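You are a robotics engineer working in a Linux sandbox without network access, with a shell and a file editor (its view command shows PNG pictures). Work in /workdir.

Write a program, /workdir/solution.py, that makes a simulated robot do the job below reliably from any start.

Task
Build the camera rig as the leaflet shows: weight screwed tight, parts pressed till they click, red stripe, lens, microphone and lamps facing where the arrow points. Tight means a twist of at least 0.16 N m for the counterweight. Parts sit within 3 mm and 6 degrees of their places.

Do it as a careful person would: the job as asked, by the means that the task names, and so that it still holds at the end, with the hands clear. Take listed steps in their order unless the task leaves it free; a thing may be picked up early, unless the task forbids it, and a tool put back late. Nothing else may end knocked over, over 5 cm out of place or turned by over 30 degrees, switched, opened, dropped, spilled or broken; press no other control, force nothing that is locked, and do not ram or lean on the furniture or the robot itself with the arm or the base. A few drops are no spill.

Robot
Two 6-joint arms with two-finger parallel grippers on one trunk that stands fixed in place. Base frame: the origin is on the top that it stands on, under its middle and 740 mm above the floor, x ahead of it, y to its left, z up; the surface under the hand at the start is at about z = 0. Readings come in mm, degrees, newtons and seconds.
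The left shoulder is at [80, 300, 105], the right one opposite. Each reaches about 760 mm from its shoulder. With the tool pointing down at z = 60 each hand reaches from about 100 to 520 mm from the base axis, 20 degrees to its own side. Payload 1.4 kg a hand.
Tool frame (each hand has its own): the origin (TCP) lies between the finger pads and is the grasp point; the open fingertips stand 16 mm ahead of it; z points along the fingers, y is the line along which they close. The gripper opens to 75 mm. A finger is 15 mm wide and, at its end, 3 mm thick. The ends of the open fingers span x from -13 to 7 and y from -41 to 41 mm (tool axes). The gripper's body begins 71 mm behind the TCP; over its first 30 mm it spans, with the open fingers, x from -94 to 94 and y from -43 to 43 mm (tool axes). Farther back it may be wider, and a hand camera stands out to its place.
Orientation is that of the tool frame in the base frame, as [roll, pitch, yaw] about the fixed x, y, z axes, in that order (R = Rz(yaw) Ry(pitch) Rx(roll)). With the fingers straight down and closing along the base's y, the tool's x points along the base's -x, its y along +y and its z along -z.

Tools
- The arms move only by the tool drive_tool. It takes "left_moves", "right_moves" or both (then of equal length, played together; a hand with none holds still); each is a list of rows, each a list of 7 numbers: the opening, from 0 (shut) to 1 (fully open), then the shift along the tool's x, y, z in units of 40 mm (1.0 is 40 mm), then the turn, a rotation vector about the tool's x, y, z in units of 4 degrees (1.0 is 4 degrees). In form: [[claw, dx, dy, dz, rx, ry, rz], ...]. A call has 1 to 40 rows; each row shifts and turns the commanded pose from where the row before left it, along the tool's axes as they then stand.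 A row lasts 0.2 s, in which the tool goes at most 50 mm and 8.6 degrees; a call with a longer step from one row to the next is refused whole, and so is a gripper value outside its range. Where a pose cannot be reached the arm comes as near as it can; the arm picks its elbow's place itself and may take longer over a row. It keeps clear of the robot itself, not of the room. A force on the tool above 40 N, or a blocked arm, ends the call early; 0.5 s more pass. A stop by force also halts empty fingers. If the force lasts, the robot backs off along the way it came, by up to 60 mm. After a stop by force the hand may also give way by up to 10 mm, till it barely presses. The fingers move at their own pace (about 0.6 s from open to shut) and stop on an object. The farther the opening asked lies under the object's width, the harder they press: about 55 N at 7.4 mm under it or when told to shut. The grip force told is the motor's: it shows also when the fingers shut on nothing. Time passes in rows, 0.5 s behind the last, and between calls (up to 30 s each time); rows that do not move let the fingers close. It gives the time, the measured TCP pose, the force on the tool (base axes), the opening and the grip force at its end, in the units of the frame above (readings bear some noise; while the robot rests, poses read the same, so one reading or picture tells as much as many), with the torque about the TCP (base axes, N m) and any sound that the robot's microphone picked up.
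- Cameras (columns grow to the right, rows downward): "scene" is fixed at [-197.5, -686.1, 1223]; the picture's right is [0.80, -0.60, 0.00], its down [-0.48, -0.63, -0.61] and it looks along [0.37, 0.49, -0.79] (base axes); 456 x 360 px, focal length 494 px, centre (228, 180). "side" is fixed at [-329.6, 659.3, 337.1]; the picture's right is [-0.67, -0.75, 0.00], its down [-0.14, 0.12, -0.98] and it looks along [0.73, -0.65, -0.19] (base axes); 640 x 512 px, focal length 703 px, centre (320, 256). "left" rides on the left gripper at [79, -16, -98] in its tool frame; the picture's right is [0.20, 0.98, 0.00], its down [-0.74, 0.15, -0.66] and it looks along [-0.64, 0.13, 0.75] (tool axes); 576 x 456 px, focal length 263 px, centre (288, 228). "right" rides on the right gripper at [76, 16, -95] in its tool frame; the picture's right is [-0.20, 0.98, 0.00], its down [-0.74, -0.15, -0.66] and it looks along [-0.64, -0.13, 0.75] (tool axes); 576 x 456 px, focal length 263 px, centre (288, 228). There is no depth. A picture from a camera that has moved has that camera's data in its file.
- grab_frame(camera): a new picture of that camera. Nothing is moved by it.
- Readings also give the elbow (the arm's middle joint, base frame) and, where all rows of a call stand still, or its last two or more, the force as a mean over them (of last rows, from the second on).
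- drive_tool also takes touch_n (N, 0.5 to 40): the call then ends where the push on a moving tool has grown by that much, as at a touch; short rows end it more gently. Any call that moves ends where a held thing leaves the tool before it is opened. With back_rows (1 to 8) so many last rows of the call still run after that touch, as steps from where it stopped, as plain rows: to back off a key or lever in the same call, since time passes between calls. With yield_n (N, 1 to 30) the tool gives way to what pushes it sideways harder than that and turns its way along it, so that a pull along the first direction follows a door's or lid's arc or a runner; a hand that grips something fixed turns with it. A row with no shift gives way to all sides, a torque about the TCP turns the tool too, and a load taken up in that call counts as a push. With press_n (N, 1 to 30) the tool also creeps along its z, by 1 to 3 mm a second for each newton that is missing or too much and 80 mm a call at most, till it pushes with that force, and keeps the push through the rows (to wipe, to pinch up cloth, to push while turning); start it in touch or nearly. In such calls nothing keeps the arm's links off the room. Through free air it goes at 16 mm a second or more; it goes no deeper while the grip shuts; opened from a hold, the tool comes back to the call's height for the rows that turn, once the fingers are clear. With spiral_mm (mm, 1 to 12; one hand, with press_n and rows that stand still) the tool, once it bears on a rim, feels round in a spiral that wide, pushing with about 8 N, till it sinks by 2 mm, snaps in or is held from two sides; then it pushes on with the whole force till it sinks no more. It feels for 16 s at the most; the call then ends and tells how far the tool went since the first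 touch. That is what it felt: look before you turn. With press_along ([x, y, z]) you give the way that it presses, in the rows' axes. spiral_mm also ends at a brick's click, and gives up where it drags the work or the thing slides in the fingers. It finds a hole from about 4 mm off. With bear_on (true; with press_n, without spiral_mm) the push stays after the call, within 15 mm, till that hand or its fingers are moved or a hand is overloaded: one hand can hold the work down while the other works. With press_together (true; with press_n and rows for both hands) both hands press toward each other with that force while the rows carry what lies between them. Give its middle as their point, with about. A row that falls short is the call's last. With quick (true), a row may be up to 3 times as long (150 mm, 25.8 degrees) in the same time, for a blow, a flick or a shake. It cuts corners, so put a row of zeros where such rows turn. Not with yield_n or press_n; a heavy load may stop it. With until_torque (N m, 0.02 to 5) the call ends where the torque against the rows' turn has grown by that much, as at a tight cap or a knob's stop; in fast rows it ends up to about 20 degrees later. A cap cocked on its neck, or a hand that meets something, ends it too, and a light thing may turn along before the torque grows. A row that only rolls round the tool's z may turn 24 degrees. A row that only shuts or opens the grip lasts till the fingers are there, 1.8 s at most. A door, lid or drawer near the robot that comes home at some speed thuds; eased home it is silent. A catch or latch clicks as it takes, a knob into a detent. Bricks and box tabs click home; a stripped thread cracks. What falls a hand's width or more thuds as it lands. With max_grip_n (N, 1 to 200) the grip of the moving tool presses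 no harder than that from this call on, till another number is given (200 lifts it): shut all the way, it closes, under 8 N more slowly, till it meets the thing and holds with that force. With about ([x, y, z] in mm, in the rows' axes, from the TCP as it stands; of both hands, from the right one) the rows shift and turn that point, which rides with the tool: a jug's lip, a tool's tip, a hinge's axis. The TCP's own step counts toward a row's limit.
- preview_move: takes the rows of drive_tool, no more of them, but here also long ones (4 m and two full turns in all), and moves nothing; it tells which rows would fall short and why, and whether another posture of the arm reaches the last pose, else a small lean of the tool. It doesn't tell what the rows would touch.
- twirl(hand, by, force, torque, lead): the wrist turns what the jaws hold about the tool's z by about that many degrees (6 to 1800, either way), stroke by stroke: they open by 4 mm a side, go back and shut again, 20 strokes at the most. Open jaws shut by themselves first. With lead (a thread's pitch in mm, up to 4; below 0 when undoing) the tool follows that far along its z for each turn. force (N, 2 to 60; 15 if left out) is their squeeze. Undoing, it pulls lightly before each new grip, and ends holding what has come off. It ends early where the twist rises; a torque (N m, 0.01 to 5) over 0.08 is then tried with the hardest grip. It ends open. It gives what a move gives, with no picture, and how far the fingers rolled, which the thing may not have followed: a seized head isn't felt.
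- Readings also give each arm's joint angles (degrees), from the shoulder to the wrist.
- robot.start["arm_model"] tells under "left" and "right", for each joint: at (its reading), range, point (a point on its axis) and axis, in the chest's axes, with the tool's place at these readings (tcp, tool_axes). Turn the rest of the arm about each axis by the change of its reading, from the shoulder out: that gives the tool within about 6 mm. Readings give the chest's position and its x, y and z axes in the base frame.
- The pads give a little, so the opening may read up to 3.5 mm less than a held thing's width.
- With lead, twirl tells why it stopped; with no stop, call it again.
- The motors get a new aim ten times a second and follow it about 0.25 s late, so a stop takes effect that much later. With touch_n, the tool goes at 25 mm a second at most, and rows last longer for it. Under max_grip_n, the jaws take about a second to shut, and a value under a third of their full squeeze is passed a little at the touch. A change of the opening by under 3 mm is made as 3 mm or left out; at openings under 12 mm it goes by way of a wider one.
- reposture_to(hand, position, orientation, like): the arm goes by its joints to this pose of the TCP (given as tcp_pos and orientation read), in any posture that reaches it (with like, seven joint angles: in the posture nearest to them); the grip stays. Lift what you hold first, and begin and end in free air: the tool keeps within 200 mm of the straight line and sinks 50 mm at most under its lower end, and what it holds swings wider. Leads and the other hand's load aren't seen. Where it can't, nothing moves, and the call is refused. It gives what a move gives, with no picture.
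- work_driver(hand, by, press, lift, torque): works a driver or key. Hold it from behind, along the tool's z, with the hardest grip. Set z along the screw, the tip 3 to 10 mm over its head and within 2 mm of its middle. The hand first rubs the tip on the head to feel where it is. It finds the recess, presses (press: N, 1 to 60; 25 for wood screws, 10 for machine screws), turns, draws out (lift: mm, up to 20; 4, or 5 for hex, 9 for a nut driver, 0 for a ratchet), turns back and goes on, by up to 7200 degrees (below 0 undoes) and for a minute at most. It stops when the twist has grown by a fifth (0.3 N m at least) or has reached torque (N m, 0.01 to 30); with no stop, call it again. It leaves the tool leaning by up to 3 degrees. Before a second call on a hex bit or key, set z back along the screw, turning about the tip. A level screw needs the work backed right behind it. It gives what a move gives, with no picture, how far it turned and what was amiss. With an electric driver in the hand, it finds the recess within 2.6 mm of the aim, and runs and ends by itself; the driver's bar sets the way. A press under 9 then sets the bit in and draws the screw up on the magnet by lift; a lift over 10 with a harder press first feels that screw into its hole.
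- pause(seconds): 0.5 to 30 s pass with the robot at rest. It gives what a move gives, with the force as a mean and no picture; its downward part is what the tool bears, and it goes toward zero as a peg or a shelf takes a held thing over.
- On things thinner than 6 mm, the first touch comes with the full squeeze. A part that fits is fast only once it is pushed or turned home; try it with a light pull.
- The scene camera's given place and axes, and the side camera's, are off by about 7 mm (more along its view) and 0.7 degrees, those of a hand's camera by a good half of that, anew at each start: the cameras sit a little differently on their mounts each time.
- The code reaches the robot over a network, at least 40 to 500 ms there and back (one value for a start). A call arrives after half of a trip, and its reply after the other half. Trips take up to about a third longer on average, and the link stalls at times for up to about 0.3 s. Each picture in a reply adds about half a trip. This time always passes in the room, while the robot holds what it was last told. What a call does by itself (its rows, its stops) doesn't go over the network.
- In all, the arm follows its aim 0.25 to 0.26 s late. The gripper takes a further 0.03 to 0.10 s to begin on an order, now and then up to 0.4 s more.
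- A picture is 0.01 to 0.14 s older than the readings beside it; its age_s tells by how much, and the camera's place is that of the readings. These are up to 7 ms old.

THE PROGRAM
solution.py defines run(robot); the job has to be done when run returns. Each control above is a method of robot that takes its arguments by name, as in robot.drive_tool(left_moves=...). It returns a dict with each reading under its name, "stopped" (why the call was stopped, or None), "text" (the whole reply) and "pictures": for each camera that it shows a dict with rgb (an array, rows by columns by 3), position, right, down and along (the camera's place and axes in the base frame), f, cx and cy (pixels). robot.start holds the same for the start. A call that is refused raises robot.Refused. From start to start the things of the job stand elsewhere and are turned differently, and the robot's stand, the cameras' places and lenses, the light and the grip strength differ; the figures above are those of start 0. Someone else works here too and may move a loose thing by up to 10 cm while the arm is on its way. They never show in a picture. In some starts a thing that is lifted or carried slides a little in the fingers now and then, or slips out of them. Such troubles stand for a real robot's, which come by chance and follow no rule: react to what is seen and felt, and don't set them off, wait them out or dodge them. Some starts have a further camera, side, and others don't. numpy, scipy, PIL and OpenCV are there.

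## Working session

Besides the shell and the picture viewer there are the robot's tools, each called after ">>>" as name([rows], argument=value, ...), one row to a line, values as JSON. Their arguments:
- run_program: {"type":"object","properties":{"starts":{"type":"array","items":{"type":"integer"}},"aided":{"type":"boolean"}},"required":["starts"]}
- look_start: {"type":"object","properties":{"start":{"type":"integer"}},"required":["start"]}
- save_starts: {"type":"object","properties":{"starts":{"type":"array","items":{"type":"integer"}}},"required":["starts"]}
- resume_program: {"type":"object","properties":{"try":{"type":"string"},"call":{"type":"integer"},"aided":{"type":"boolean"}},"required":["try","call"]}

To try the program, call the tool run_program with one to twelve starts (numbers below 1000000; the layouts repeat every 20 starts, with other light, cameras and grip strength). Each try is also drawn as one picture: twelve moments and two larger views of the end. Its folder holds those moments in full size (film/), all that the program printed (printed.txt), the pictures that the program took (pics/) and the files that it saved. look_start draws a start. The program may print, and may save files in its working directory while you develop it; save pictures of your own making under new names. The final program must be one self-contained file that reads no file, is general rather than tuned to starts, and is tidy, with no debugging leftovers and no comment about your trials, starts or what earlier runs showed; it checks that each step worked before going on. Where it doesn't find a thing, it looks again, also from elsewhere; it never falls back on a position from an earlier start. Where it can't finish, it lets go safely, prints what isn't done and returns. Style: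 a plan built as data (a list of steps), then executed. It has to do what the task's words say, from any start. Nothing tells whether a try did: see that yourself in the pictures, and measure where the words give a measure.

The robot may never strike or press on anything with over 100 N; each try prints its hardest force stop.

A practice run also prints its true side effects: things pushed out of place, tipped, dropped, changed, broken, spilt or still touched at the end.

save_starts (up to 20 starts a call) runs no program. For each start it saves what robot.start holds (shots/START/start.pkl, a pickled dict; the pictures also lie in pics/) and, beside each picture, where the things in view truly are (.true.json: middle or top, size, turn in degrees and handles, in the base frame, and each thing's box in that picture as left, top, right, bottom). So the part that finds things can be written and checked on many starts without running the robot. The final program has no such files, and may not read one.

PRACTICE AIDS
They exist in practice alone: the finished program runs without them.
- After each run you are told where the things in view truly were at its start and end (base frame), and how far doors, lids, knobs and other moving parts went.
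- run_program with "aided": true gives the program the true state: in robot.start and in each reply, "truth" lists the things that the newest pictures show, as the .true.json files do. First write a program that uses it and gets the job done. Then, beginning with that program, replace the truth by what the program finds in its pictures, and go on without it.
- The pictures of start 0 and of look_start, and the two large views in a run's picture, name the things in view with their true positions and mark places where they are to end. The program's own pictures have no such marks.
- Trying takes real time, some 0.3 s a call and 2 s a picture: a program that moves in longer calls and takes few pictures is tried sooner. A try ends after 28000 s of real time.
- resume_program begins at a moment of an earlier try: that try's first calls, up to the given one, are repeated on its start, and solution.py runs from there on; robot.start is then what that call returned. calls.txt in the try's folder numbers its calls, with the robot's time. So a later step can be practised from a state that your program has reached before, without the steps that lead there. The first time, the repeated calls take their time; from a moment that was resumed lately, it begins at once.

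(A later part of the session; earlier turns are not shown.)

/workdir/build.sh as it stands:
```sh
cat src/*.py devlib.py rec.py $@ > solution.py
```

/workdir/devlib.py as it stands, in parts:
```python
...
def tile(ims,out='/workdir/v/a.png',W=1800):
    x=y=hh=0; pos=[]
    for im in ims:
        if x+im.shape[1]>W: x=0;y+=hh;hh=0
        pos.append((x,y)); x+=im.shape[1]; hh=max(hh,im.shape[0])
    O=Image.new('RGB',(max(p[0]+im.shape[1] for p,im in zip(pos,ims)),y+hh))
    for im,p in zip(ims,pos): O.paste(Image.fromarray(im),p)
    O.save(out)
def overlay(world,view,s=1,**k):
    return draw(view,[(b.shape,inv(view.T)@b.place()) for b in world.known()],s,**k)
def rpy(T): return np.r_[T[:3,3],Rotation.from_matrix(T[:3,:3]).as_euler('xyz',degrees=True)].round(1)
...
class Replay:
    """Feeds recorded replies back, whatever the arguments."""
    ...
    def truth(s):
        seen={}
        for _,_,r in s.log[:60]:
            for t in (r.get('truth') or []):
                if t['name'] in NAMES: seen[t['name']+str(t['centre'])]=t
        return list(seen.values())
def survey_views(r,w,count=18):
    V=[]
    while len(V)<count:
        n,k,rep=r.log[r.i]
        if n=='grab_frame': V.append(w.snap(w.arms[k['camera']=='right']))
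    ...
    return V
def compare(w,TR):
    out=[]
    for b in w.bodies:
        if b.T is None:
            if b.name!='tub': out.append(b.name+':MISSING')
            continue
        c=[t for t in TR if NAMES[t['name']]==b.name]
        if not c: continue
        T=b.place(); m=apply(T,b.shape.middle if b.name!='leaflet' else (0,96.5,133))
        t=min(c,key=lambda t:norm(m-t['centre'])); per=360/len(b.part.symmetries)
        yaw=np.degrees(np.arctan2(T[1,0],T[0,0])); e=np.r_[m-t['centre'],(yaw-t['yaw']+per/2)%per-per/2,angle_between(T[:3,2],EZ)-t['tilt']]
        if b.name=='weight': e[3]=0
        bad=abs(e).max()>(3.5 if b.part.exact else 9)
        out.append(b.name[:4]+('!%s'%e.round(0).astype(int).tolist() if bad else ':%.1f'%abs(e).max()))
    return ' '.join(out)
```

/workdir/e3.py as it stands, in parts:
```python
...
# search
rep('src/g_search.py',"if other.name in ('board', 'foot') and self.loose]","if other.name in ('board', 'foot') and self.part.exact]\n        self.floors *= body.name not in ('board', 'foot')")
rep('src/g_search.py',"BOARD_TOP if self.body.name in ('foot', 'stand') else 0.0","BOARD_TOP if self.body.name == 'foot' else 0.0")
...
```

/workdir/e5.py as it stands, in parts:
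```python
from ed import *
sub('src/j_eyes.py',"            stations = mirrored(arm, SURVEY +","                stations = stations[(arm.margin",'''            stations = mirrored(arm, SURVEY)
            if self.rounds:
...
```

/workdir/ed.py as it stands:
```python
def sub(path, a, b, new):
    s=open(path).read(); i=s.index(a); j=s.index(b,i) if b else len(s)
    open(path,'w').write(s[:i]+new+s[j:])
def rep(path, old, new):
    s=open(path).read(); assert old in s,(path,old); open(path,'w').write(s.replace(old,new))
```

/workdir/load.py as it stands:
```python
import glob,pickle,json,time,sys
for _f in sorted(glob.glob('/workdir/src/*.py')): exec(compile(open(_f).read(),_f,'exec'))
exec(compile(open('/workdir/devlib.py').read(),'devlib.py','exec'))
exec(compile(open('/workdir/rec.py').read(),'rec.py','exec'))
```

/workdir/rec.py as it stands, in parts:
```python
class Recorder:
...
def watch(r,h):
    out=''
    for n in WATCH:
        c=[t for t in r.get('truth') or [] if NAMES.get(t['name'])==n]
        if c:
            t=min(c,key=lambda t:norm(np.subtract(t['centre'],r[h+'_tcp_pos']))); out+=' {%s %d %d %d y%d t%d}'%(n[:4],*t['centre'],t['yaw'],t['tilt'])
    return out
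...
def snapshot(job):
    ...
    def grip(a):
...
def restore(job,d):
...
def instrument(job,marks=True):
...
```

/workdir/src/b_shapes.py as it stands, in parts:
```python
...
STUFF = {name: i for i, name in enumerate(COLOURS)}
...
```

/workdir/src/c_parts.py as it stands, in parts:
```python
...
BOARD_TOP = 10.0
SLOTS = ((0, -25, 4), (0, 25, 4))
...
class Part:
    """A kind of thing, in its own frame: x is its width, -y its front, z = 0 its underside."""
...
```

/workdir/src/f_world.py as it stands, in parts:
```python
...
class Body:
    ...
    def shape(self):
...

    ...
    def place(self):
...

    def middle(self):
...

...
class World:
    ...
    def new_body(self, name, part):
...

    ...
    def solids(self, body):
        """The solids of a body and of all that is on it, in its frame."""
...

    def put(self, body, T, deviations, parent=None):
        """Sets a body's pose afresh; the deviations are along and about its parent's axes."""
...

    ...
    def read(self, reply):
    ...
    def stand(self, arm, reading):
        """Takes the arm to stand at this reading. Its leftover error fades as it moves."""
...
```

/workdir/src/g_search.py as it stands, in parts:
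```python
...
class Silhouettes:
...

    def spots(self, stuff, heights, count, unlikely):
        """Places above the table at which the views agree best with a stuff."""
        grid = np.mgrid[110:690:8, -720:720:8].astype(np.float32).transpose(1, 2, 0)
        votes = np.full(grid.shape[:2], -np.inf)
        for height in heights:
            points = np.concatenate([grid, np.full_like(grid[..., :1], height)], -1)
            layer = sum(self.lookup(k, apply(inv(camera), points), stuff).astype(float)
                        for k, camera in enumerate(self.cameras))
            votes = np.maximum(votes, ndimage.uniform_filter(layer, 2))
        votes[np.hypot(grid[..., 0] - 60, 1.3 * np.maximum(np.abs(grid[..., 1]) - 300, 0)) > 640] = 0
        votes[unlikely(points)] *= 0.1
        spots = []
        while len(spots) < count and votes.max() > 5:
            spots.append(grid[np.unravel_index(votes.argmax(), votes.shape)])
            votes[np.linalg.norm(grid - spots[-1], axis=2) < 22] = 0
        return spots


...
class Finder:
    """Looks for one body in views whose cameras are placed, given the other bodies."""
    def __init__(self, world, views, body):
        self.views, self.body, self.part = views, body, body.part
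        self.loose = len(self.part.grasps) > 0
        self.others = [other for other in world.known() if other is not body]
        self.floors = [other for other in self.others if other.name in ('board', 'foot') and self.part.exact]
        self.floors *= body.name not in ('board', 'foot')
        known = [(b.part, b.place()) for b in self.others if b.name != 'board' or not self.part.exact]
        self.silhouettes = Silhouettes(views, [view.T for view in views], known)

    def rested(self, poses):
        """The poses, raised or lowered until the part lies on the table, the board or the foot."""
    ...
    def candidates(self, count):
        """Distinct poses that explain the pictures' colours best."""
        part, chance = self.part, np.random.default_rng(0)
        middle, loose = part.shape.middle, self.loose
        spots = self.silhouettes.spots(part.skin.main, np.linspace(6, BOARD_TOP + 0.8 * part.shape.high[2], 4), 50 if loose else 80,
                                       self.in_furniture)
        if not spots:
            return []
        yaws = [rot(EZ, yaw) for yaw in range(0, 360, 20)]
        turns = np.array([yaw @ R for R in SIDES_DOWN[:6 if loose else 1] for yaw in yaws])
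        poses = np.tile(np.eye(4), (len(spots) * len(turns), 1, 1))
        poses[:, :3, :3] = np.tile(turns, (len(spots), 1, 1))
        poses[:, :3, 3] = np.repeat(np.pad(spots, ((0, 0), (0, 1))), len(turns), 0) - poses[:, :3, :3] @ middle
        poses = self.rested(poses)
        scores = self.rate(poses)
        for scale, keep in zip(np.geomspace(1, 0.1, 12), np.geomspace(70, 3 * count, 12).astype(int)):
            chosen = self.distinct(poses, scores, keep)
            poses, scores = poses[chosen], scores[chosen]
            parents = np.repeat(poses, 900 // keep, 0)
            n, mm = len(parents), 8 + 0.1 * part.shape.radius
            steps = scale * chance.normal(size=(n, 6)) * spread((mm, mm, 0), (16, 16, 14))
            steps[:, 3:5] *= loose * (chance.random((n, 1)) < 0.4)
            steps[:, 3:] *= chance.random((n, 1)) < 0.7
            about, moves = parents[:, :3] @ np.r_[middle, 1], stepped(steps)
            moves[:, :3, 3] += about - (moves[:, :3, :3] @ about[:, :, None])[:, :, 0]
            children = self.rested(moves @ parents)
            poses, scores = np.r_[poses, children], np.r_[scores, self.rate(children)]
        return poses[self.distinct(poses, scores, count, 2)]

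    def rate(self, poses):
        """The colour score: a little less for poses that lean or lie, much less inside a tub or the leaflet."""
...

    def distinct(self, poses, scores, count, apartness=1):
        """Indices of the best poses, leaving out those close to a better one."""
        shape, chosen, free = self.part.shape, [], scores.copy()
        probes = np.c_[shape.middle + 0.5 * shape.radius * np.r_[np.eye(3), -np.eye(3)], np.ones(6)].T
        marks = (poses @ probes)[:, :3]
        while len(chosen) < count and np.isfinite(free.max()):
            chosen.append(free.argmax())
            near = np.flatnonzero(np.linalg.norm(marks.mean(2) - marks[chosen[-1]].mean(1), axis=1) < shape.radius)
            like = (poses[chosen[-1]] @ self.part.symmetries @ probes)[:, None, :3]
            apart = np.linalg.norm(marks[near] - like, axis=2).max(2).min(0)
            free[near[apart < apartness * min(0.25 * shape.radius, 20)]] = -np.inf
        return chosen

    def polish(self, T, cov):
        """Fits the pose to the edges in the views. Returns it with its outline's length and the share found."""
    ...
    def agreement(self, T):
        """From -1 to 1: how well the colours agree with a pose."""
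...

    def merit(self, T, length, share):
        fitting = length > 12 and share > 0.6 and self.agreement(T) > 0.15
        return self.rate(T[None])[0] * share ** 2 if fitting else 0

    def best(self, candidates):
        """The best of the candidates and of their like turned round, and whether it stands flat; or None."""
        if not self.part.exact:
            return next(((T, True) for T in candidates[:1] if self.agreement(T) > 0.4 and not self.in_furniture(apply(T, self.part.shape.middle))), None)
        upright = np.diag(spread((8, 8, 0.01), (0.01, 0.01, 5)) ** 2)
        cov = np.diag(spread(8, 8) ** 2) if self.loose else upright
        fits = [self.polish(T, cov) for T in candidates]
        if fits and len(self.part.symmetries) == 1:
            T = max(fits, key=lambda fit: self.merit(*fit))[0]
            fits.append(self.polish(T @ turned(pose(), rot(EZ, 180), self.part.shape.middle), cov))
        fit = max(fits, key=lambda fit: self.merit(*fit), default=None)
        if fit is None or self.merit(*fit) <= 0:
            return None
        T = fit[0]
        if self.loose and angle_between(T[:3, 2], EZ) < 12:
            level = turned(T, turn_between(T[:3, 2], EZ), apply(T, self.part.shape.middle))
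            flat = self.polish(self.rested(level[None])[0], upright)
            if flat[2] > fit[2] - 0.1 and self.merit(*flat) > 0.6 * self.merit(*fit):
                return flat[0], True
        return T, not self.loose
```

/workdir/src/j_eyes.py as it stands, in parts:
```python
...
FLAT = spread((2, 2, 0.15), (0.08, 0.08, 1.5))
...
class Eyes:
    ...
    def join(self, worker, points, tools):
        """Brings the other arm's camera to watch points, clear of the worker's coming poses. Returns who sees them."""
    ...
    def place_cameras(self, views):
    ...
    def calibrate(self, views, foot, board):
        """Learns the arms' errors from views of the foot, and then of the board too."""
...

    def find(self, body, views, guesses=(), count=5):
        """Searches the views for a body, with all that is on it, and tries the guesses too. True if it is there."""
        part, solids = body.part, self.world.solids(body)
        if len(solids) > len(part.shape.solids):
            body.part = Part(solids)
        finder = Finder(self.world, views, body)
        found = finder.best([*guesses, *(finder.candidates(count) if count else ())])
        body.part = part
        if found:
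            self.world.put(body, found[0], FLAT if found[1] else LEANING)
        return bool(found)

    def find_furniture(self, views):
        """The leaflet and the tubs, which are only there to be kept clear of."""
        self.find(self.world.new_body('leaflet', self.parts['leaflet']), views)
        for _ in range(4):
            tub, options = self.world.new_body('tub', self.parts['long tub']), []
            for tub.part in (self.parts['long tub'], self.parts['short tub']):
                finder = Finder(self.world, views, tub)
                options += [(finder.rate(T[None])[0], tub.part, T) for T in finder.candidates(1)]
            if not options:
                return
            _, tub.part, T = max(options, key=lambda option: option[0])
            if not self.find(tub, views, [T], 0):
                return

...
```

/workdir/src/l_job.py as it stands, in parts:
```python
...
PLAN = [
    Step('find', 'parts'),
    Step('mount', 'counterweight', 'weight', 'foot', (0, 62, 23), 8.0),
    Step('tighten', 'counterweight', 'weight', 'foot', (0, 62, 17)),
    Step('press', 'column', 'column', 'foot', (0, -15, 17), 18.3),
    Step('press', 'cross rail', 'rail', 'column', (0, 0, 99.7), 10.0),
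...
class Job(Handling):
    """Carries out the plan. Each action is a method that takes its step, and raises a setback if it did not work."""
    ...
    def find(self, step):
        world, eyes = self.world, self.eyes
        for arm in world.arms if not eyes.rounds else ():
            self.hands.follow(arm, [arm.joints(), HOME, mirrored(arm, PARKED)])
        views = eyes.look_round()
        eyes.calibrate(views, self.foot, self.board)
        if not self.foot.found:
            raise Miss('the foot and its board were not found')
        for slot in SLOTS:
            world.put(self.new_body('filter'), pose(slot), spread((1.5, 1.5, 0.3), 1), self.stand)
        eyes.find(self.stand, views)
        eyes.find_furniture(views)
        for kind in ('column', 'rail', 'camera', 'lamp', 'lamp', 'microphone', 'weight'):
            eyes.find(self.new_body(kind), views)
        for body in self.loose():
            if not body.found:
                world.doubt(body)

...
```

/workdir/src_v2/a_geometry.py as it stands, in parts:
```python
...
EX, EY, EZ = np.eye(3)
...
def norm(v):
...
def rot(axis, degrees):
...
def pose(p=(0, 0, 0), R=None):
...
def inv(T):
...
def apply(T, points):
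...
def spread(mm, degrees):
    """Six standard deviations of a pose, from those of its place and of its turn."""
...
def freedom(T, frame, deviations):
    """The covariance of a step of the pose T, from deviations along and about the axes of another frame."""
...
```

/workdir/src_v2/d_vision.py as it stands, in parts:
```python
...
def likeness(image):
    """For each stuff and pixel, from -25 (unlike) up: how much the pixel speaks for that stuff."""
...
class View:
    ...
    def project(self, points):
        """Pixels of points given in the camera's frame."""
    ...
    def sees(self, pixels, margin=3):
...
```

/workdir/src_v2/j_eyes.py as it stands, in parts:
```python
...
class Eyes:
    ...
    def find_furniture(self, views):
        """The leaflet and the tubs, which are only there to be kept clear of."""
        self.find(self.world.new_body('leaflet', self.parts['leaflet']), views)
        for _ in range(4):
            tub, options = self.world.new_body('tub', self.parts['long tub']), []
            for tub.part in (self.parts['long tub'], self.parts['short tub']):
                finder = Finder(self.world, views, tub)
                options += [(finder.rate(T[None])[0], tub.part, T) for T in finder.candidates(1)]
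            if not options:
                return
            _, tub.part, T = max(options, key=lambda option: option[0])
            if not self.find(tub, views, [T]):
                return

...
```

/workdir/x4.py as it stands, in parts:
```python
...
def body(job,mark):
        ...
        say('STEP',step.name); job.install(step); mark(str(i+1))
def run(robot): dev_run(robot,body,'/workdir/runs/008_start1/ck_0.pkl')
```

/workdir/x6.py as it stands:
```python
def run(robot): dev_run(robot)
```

```bash
cd /workdir && sed -i "s/    for n in WATCH:/    for n in filter(None,WATCH):/" rec.py && bash build.sh x6.py && cat > t25.py <<'E'
from load import *
r=Replay('008_start1'); print([n[0] for n,_,_ in r.log[:45]])
t=time.time(); job=Job(Recorder(r)); print(time.time()-t); instrument(job,False); job.find(PLAN[0]); print(time.time()-t); print('\n'.join(LINES[:4]+LINES[-3:]))
E
python3 t25.py
```

```text
['s', 'd', 'd', 'd', 'g', 'd', 'g', 'd', 'g', 'd', 'g', 'd', 'g', 'd', 'g', 'd', 'g', 'd', 'g', 'd', 'g', 'd', 'd', 'g', 'd', 'g', 'd', 'g', 'd', 'g', 'd', 'g', 'd', 'g', 'd', 'g', 'd', 'g', 'd', 'g', 'd', 'd', 'g', 'd', 'd']
13.656105279922485
78.94176411628723
STEP find parts #0
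  #1 drive l 18  [228.9, 503.1, 233.4] F [-0.1, -0.8, -0.7] o 74.9   {foot 318 30 28 y-90 t0}
  #2 drive r 18  [229.9, -501.2, 233.3] F [2.2, -0.2, 0.8] o 74.9   {foot 318 30 28 y-90 t0}
  #3 drive l 11  [312.8, 300.1, 209.4] F [2.8, 0.5, 3.1] o 0.0   {foot 318 30 28 y-90 t0}
  #38 drive r 20  [386.5, -348.9, 224.6] F [5.6, -2.1, 3.0] o 0.0   {foot 318 30 28 y-90 t0}
  #40 drive r 10  [230.3, -500.0, 232.8] F [2.1, -0.9, 1.6] o 0.0   {foot 318 30 28 y-90 t0}
WORLD foot[319, 29, 27, 0, 0, -90] boar[354, 29, 5, 0, 0, 90] stan? filt? filt? leaf[602, 251, 132, 0, 0, -90] tub[433, -544, 31, 0, 0, 88] tub[436, 576, 31, 0, 0, -89] tub[654, -98, 31, 0, 0, -96] tub[736, -148, 31, 0, 0, 69] colu[269, 170, 65, 0, 0, 180] rail[465, 29, 13, -177, 0, 90] came[271, 262, 47, 0, 0, 16] lamp[392, -221, 58, 0, 0, 176] lamp[439, -302, 58, 0, 0, -86] micr[457, 318, 33, 0, 0, 24] weig[297, -138, 26, 0, 0, 90]
```

```bash
cd /workdir && cat > t26.py <<'E'
from load import *
r=Replay(sys.argv[1]); job=Job(r); w=job.world; E=job.eyes
V=survey_views(r,w); E.calibrate(V,job.foot,job.board)
pickle.dump((V,w.cov,[a.errors for a in w.arms],job.foot.T,job.board.T),open('v/cal.pkl','wb'))
for slot in SLOTS: w.put(job.new_body('filter'), pose(slot), spread((1.5, 1.5, 0.3), 1), job.stand)
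def show(body):
    F=Finder(w,V,body); C=F.candidates(5)
    cov=np.diag(spread(8, 8) ** 2) if F.loose else np.diag(spread((8, 8, 0.01), (0.01, 0.01, 5)) ** 2)
    for T in C:
        f=F.polish(T,cov); print(rpy(T),'->',rpy(f[0]),'len %.0f share %.2f agree %.2f rate %.0f'%(f[1],f[2],F.agreement(f[0]),F.rate(f[0][None])[0]))
    b=F.best(C); print(b and (rpy(b[0]),b[1]))
job.stand.part=Part(w.solids(job.stand)); print(list(STUFF)[job.stand.part.skin.main]); show(job.stand); job.stand.part=job.parts['stand']
E.find_furniture(V); E.find(job.new_body('column'),V); show(job.new_body('rail'))
E
python3 t26.py 008_start1
```

```text
orange
[ 684.7 -142.1    0.     0.     0.   -97.8] -> [ 682.9 -138.1    0.    -0.    -0.   -90.9] len 527 share 0.31 agree 0.12 rate 3084
[ 684.8 -141.9    0.     0.     0.    78.6] -> [ 683.2 -138.2    0.    -0.     0.    88.2] len 522 share 0.30 agree 0.15 rate 3416
[ 691.1 -142.2    0.     0.     0.    -3.6] -> [ 681.9 -140.3   -0.    -0.    -0.    -2.7] len 561 share 0.27 agree 0.07 rate 1543
[ 709.3 -144.4    0.     0.     0.   -31.3] -> [ 709.9 -143.3   -0.     0.    -0.   -32.3] len 512 share 0.21 agree 0.14 rate 2976
[ 697.8 -148.2    0.     0.     0.  -149.3] -> [ 691.8 -147.7   -0.     0.    -0.  -143.9] len 526 share 0.24 agree 0.07 rate 1440
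None
[466.9  27.9  10.2   0.    0.  -90.2] -> [465.7  28.7  10.3  -0.8  -0.  -90.2] len 892 share 0.98 agree 0.70 rate 46694
[468.8  30.8  10.2   0.    0.   89.4] -> [466.4  28.8   9.8  -0.7  -0.1  89.9] len 670 share 0.92 agree 0.47 rate 33474
[457.6  14.9  38.  180.    0.   88. ] -> [ 466.1   28.7   26.1 -177.9    0.1   89.8] len 794 share 0.98 agree 0.70 rate 46655
[471.7  14.6  23.3  64.   -0.2 -90.6] -> [475.5  20.   11.6  66.8   2.6 -88.5] len 442 share 0.73 agree 0.43 rate 27915
[457.6  21.9  28.8  18.8  -6.1 -97.1] -> [465.5  28.6  10.5  -0.7   0.  -90.1] len 985 share 0.98 agree 0.70 rate 46492
(array([ 466.1,   28.7,   26.1, -177.9,    0.1,   89.8]), False)
```

```bash
cd /workdir && cat > e7.py <<'E'
from ed import *
s=open('src/g_search.py').read().replace('in_furniture','unlikely'); open('src/g_search.py','w').write(s)
sub('src/g_search.py','    def unlikely(self','    def distinct(','''    def unlikely(self, points):
        """Whether points lie in a tub or the leaflet, or where the search has already failed."""
        inside = np.zeros(points.shape[:-1], bool)
        for other in (other for other in self.others if not other.part.exact):
            xy = apply(inv(other.place()), points)[..., :2]
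            inside |= ((xy > other.shape.low[:2] + 6) & (xy < other.shape.high[:2] - 6)).all(-1)
        for spot in self.searched:
            inside |= np.linalg.norm((points - spot)[..., :2], axis=-1) < 60
        return inside

''')
rep('src/g_search.py',"        self.loose = len(self.part.grasps) > 0\n","        self.loose, self.searched = len(self.part.grasps) > 0, []\n")
rep('src/g_search.py',"self.agreement(T) > 0.15\n","self.agreement(T) > 0.15 and self.rested(T[None])[0, 2, 3] < T[2, 3] + 4\n")
open('src/g_search.py','a').write('''
    def search(self, guesses):
        """The best of the guesses and of the candidates, going on elsewhere while none fits; or None."""
        for _ in range(3):
            candidates = list(self.candidates(5))
            found = self.best([*guesses, *candidates])
            if found or not candidates:
                return found
            guesses, self.searched = (), self.searched + [apply(T, self.part.shape.middle) for T in candidates[:2]]
        return None
''')
sub('src/j_eyes.py','    def find(self, body, views','        body.part = part\n','''    def find(self, body, views, guesses=()):
        """Searches the views for a body, with all that is on it, and tries the guesses too. True if it is there."""
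        part, solids = body.part, self.world.solids(body)
        if len(solids) > len(part.shape.solids):
            body.part = Part(solids)
        finder = Finder(self.world, views, body)
        found = finder.best(guesses) if len(guesses) and not part.exact else finder.search(guesses)
''')
rep('src/j_eyes.py',"views, [T], 0)","views, [T])")
rep('src/l_job.py',"""        eyes.find(self.stand, views)
        eyes.find_furniture(views)
""","""        eyes.find_furniture(views)
        eyes.find(self.stand, views)
""")
E
python3 e7.py
cat > t12.py <<'E'
from load import *
for run_ in sys.argv[1:]:
    t=time.time(); r=Replay(run_); job=Job(r); w=job.world; V=survey_views(r,w)
    job.eyes.rounds=1; job.eyes.look_round=lambda: V; job.find(PLAN[0])
    print(run_,'%.0f'%(time.time()-t),compare(w,r.truth()))
print([(t['name'],t['centre'],t['size'],t['yaw']) for t in r.truth() if 'tub' in t['name'] or 'leaf' in t['name']])
tile([overlay(w,V[i]) for i in (0,4,9,13,15,17)])
E
(python3 t12.py 007_start0 > o1.txt &  python3 t12.py 007_start3 008_start1; wait; cat o1.txt)
```

```text
007_start3 153 foot:1.7 boar:1.4 stan:1.5 filt:1.4 filt:1.5 leaf![-12, -8, 0, 2, 0] tub:1.5 tub:3.7 tub![18, -16, -4, -8, 0] colu:0.9 rail:1.3 came:0.4 lamp:2.0 lamp:MISSING micr:0.5 weig:2.0
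007_start0 151 foot:1.5 boar:0.4 stan:1.0 filt:1.0 filt:1.0 leaf![-13, -8, 0, 2, 0] tub:1.9 tub:4.6 tub:8.3 column:MISSING rail:0.8 came:2.3 lamp:1.7 lamp:1.4 micr:0.6 weig:1.6
[('towel tub', [433.0, 475.0, 30.0], [220.0, 166.0, 60.0], -90.0), ('camera rig leaflet', [629.0, 169.0, 133.0], [420.0, 193.0, 265.0], -90.0), ('laundry tub', [646.0, -225.0, 35.0], [280.0, 166.0, 70.0], -90.0), ('napkin tub', [433.0, -645.0, 30.0], [280.0, 166.0, 60.0], -90.0)]Traceback (most recent call last):
  File "/workdir/t12.py", line 5, in <module>
    print(run_,'%.0f'%(time.time()-t),compare(w,r.truth()))
                                      ~~~~~~~^^^^^^^^^^^^^
  File "devlib.py", line 61, in compare
    T=b.place(); m=apply(T,b.shape.middle if b.name!='leaflet' else (0,96.5,133))
  File "/workdir/src/f_world.py", line 30, in place
    return self.T if self.parent is None else self.parent.place() @ self.T
                                              ~~~~~~~~~~~~~~~~~~~~^~~~~~~~
ValueError: matmul: Input operand 0 does not have enough dimensions (has 0, gufunc core with signature (n?,k),(k,m?)->(n?,m?) requires 1)
```

View /workdir/v/a.png

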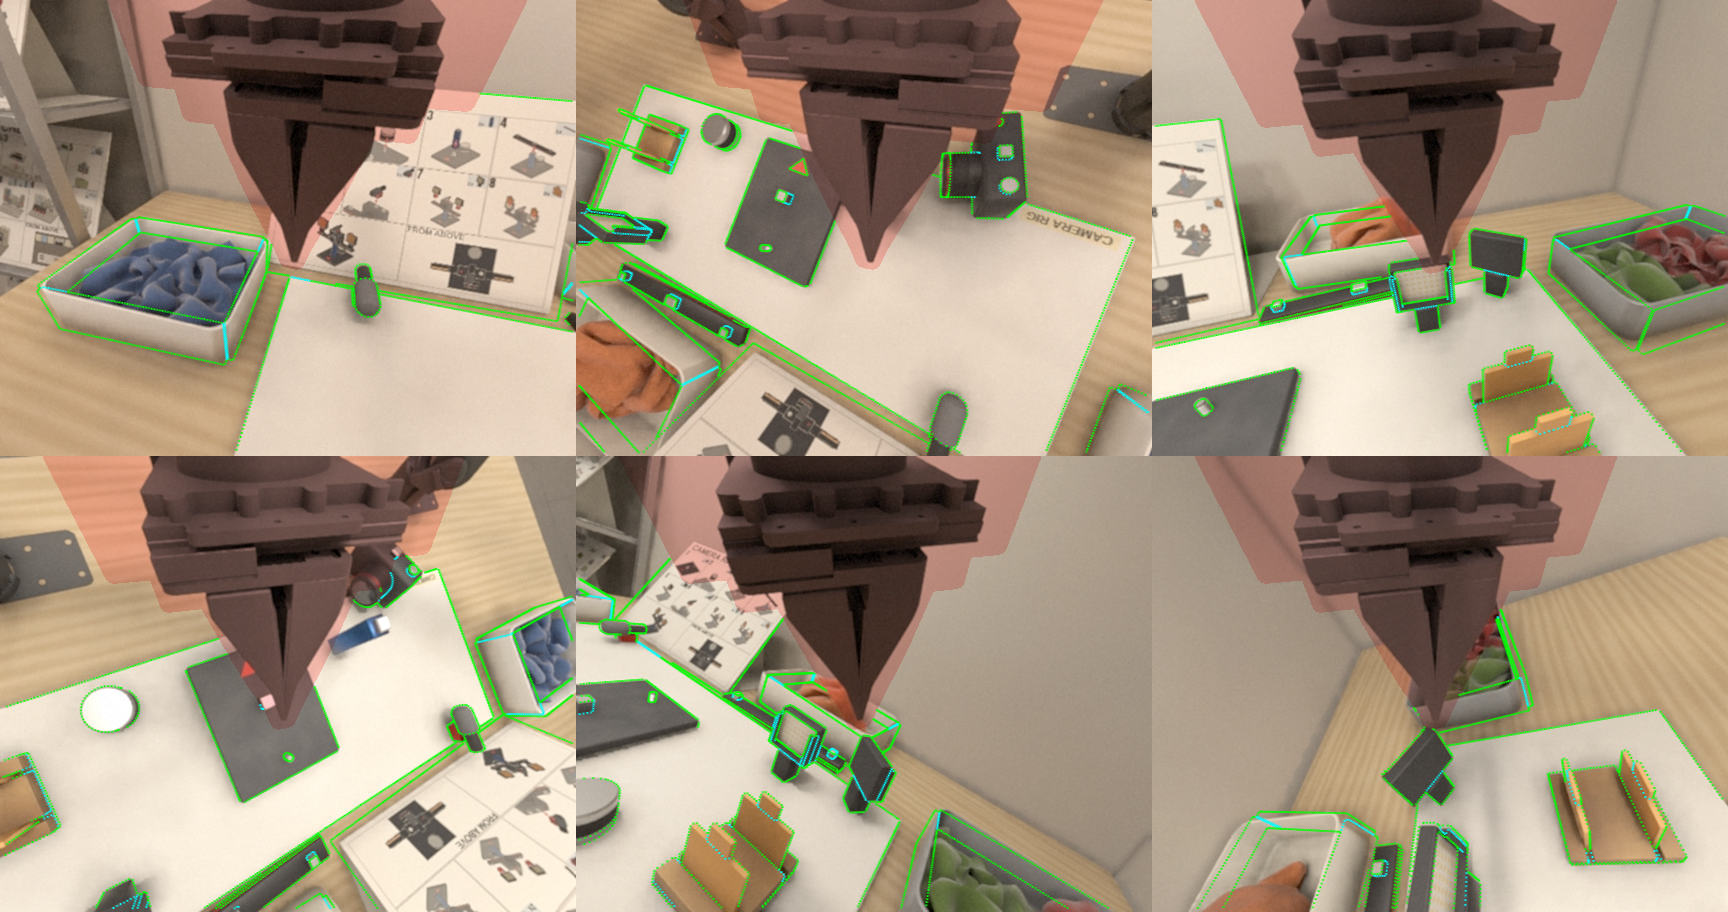

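```bash
cd /workdir && sed -i "s/        if b.T is None:/        if not b.found:/" devlib.py && cat > cal.py <<'E'
from load import *
import os
_P=[]
_mp=make_parts
def cached_parts():
    import hashlib
    h=hashlib.md5(b''.join(open(f'/workdir/src/{n}.py','rb').read() for n in('b_shapes','c_parts'))).hexdigest()[:8]; f=f'/workdir/v/parts_{h}.pkl'
    if not _P:
        if not os.path.exists(f): pickle.dump(_mp(),open(f,'wb'))
        _P.append(pickle.load(open(f,'rb')))
    return _P[0]
import load; load.make_parts=cached_parts
def calibrated(run):
    r=Replay(run); job=Job(Recorder(r)); w=job.world; V=survey_views(r,w); f=f'/workdir/v/cal_{run}.pkl'
    if os.path.exists(f): restore(job,pickle.load(open(f,'rb'))); job.eyes.place_cameras(V)
    else: job.eyes.calibrate(V,job.foot,job.board); pickle.dump(snapshot(job),open(f,'wb'))
    return job,V,r
def show(job,V,body):
    F=Finder(job.world,V,body); C=F.candidates(5)
    cov=np.diag(spread(8, 8) ** 2) if F.loose else np.diag(spread((8, 8, 0.01), (0.01, 0.01, 5)) ** 2)
    for T in C:
        f=F.polish(T,cov); print(rpy(T).round(),'->',rpy(f[0]),'len %.0f share %.2f agree %.2f rate %.0f sunk %.1f'%(f[1],f[2],F.agreement(f[0]),F.rate(f[0][None])[0],F.rested(f[0][None])[0,2,3]-f[0][2,3]))
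    b=F.best(C); print(b and (rpy(b[0]),b[1]))
def world_line(w): return ' '.join('%s%s'%(b.name[:4],np.r_[b.middle(),rpy(b.place())[3:]].round().astype(int).tolist() if b.found else '?') for b in w.bodies)
E
cat > t26.py <<'E'
from cal import *
job,V,r=calibrated(sys.argv[1]); w=job.world; E=job.eyes
t=time.time(); E.find_furniture(V); print(time.time()-t,world_line(w))
for n in sys.argv[2:]:
    b=job.new_body(n); show(job,V,b); E.find(b,V)
E
(python3 t26.py 007_start0 column > o1.txt; python3 t26.py 008_start1 >> o1.txt ) &  python3 t26.py 007_start3 lamp lamp; wait; cat o1.txt
```

```text
42.58039855957031 foot[325, -53, 27, 0, 0, -84] boar[353, -71, 5, 0, 0, 90] stan? leaf[595, 160, 132, 0, 0, -89] tub[434, 474, 31, 0, 0, -88] tub[429, -648, 31, 0, 0, 92] tub[665, -240, 31, 0, 0, 82] tub?
[ 508. -308.    7.   18.   10.   52.] -> [ 505.8 -308.4    9.5   11.1   15.3   38. ] len 312 share 0.86 agree 0.69 rate 17627 sunk -2.8
[166. 176.  24.  90.   0.  93.] -> [167.  177.5  23.8  84.6   2.3  89.8] len 334 share 0.39 agree 0.38 rate 13810 sunk -3.8
[171. 176.  76. 121. -27.  90.] -> [170.5 175.3  76.1 112.6 -15.9  94. ] len 355 share 0.33 agree 0.32 rate 12790 sunk -12.9
(array([ 505.8, -308.4,    9.5,   11.1,   15.3,   38. ]), False)
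[172. 173.  76. 121. -26.  92.] -> [170.6 175.7  76.1 112.3 -16.3  93.5] len 358 share 0.32 agree 0.31 rate 12115 sunk -13.2
[167. 178.  33.  96.   1.  91.] -> [166.8 177.2  27.4  89.4   1.7  90.3] len 329 share 0.36 agree 0.35 rate 12750 sunk -4.3
[251. 228.  24.  90.   0. -25.] -> [250.3 229.3  21.3  86.2  -4.8 -24.3] len 338 share 0.23 agree 0.34 rate 12025 sunk 3.0
[260. 201.  44.  86.  53. -79.] -> [261.5 200.1  52.   88.   47.6 -72.5] len 351 share 0.35 agree 0.35 rate 12445 sunk -8.6
[178. 176.  69. 118.  17. 100.] -> [175.5 178.2  62.1 119.1  11.5  95.1] len 340 share 0.32 agree 0.32 rate 11726 sunk 6.9
None
43.10890293121338 foot[318, -71, 27, 0, 0, -90] boar[353, -70, 5, 0, 0, 90] stan? leaf[596, 160, 132, 0, 0, -88] tub[432, 475, 31, 0, 0, -88] tub[428, -646, 31, 0, 0, 94] tub[653, -233, 31, 0, 0, -95] tub?
[266.  72.  11.   3.   0.  89.] -> [267.6  69.3   6.2  -0.1   1.8  90.1] len 368 share 0.77 agree 0.45 rate 8228 sunk 4.5
[ 267.   71.  120. -180.   -0.  174.] -> [ 267.8   70.5  107.8 -179.7   -0.4  178.7] len 246 share 0.88 agree 0.45 rate 7698 sunk 12.4
[264.  79.  11.  -3.   2.  35.] -> [267.   69.4   8.1  -7.3   0.5   2.9] len 409 share 0.44 agree 0.33 rate 6094 sunk 3.8
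None
18.75881004333496 foot[319, 29, 27, 0, 0, -90] boar[354, 29, 5, 0, 0, 90] stan? leaf[601, 250, 132, 0, 0, -90] tub[432, -544, 31, 0, 0, 88] tub[435, 575, 31, 0, 0, -89] tub[653, -100, 31, 0, 0, -97] tub?
```

```bash
cd /workdir && cat > e8.py <<'E'
from ed import *
rep('src/g_search.py'," and self.rested(T[None])[0, 2, 3] < T[2, 3] + 4","")
rep('src/g_search.py',"        fits = [self.polish(T, cov) for T in candidates]\n","        fits = [self.fit_on_floor(T, cov) for T in candidates]\n")
rep('src/g_search.py',"fits.append(self.polish(T @","fits.append(self.fit_on_floor(T @")
rep('src/g_search.py',"    def merit(self",'''    def fit_on_floor(self, T, cov):
        """Polishes a pose, but does not let it sink into what it lies on."""
        fit = self.polish(T, cov)
        T = self.rested(fit[0][None])[0]
        if T[2, 3] > fit[0][2, 3] + 2:
            return self.polish(T, freedom(T, pose(apply(T, self.part.shape.middle)), spread((4, 4, 0.01), (0.3, 0.3, 4))))
        return fit

    def merit(self''')
rep('cal.py','F.polish(T,cov)','F.fit_on_floor(T,cov)')
E
python3 e8.py; cat > t26.py <<'E'
from cal import *
for run in sys.argv[1:]:
    job,V,r=calibrated(run); w=job.world; E=job.eyes; t=time.time()
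    find=E.find
    def f(b,V,g=()):
        ok=find(b,V,g)
        if not ok and b.part.exact:
            p=b.part; b.part=Part(w.solids(b)) if b.name=='stand' else p; print(b.name); show(job,V,b); b.part=p
        return ok
    E.find=f; E.rounds=1; E.look_round=lambda: V; E.calibrate=lambda *a:None; job.find(PLAN[0])
    print(run,'%.0f'%(time.time()-t),compare(w,r.truth()))
E
(python3 t26.py 007_start0 008_start1 > o1.txt ) &  python3 t26.py 007_start3; wait; cat o1.txt
```

```text
lamp
[ 581. -373.   98.  169.   -9.  -99.] -> [ 570.8 -365.8   96.8  164.3  -12.4  -96.8] len 218 share 0.45 agree 0.41 rate 5634 sunk -0.0
[ 544. -407.    8.   43.    5.  132.] -> [ 544.3 -407.7    9.6   38.5   -2.8  146.8] len 202 share 0.58 agree 0.65 rate 7850 sunk -1.1
[ 549. -403.    6.  -22.    4.  -14.] -> [ 543.3 -406.2   10.8  -29.8   12.3  -19.1] len 282 share 0.58 agree 0.42 rate 5053 sunk -2.5
[ 561. -368.   97. -167.   -5. -147.] -> [ 560.  -369.9   98.4 -170.    -6.1 -138.5] len 200 share 0.36 agree 0.38 rate 4507 sunk -0.1
[ 578. -369.   92.  156.   12.  -23.] -> [ 571.5 -369.1   92.4  155.4    6.7  -21.3] len 230 share 0.41 agree 0.39 rate 4456 sunk -1.5
None
007_start3 125 foot:1.7 boar:1.4 stan:1.5 filt:1.4 filt:1.5 leaf![-12, -8, 0, 2, 0] tub:1.5 tub:3.7 tub![18, -16, -4, -8, 0] colu:0.9 rail:1.3 came:0.4 lamp:2.0 lamp:MISSING micr:0.5 weig:2.0
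007_start0 103 foot:1.5 boar:0.4 stan:1.0 filt:1.0 filt:1.0 leaf![-13, -8, 0, 2, 0] tub:1.9 tub:4.6 tub:8.3 colu:0.6 rail:0.8 came:2.3 lamp:1.7 lamp:1.4 micr:0.6 weig:1.6
stand
[ 732. -106.    0.    0.    0.  -74.] -> [ 719.8 -105.2   -0.     0.    -0.   -70.6] len 138 share 0.20 agree 0.08 rate 73 sunk 0.0
[ 746. -112.    0.    0.    0.  117.] -> [ 740.2 -115.6   -0.    -0.     0.   118.3] len 111 share 0.14 agree 0.03 rate 138 sunk 0.0
[ 737. -132.    0.    0.    0.  -32.] -> [ 726.9 -135.6   -0.     0.    -0.   -37.3] len 126 share 0.13 agree 0.09 rate 414 sunk 0.0
[ 731. -102.    0.    0.    0.  -13.] -> [ 730.4 -100.4   -0.    -0.     0.   -14.1] len 134 share 0.15 agree 0.09 rate 379 sunk 0.0
[ 685. -144.    0.    0.    0. -122.] -> [ 684.3 -149.     0.    -0.     0.  -115.1] len 179 share 0.27 agree 0.21 rate 278 sunk -0.0
None
008_start1 66 foot:1.1 boar:1.1 stand:MISSING filter:MISSING filter:MISSING leaf:8.7 tub:1.6 tub:2.3 tub![7, 25, -4, -7, 0] colu:0.9 rail:1.4 came:1.2 lamp:1.4 lamp:1.8 micr:1.9 weig:1.3
```

```bash
cd /workdir && cat > t27.py <<'E'
from cal import *
job,V,r=calibrated('008_start1'); w=job.world
ims=[]
for i in (4,9,15):
    L=V[i].likeness[STUFF['orange']].astype(int); ims.append(np.ascontiguousarray(np.dstack([np.clip(L*5+128,0,255)]*3).astype(np.uint8)[::-1,::-1][100:]))
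for slot in SLOTS: w.put(job.new_body('filter'), pose(slot), spread((1.5, 1.5, 0.3), 1), job.stand)
job.stand.part=Part(w.solids(job.stand)); F=Finder(w,V,job.stand); T=pose((298.8,-261.6,10),rot(EZ,-90))
print(F.rate(T[None]),F.agreement(T),F.polish(T,np.diag(spread(3,3)**2))[1:],F.rested(T[None])[0,2,3])
S=F.silhouettes.spots(job.stand.part.skin.main,np.linspace(6, BOARD_TOP + 0.8 * 74, 4),80,F.unlikely); print([(i,s) for i,s in enumerate(S) if norm(s-T[:2,3])<50],np.array(S[:10]).tolist())
job,V,r=calibrated('007_start3'); w=job.world; print([t for t in r.truth() if 'lamp' in t['name'] and 'filter' not in t['name']])
b=job.new_body('lamp'); w.put(b,pose((544.3,-407.7,9.6),Rotation.from_euler('xyz',(38.5,-2.8,146.8),degrees=True).as_matrix()),FLAT)
for v in V:
    p=v.project(apply(inv(v.T),b.middle()))
    if v.sees(p[None],30)[0] and apply(inv(v.T),b.middle())[2]>0:
        x,y=575-p[0],455-p[1]; ims.append(overlay(w,v,3,box=(max(x-55,0),max(y-55,0),x+55,y+55)))
tile(ims,W=1730)
E
python3 t27.py
```

```text
[11000.28] 0.1498707244333474 (np.float64(702.4531062228345), np.float64(0.8444785463680825)) 10.160075695497996
[(0, array([ 278., -248.], dtype=float32)), (1, array([ 334., -272.], dtype=float32)), (2, array([ 278., -272.], dtype=float32)), (10, array([ 334., -248.], dtype=float32)), (30, array([ 286., -224.], dtype=float32)), (32, array([ 310., -280.], dtype=float32)), (33, array([ 302., -240.], dtype=float32)), (36, array([ 334., -296.], dtype=float32)), (37, array([ 278., -296.], dtype=float32))] [[278.0, -248.0], [334.0, -272.0], [278.0, -272.0], [662.0, -112.0], [678.0, -136.0], [646.0, -88.0], [686.0, -112.0], [670.0, -88.0], [638.0, -112.0], [622.0, -88.0]]
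[{'name': 'video lamp', 'centre': [522.0, -306.0, 54.0], 'size': [70.0, 28.0, 96.0], 'yaw': 38.0, 'tilt': 19, 'foot_top_z': [-3.0, 112.0]}, {'name': 'video lamp', 'centre': [561.0, -383.0, 49.0], 'size': [70.0, 28.0, 96.0], 'yaw': 155.0, 'tilt': 36, 'foot_top_z': [-4.0, 102.0]}]
```

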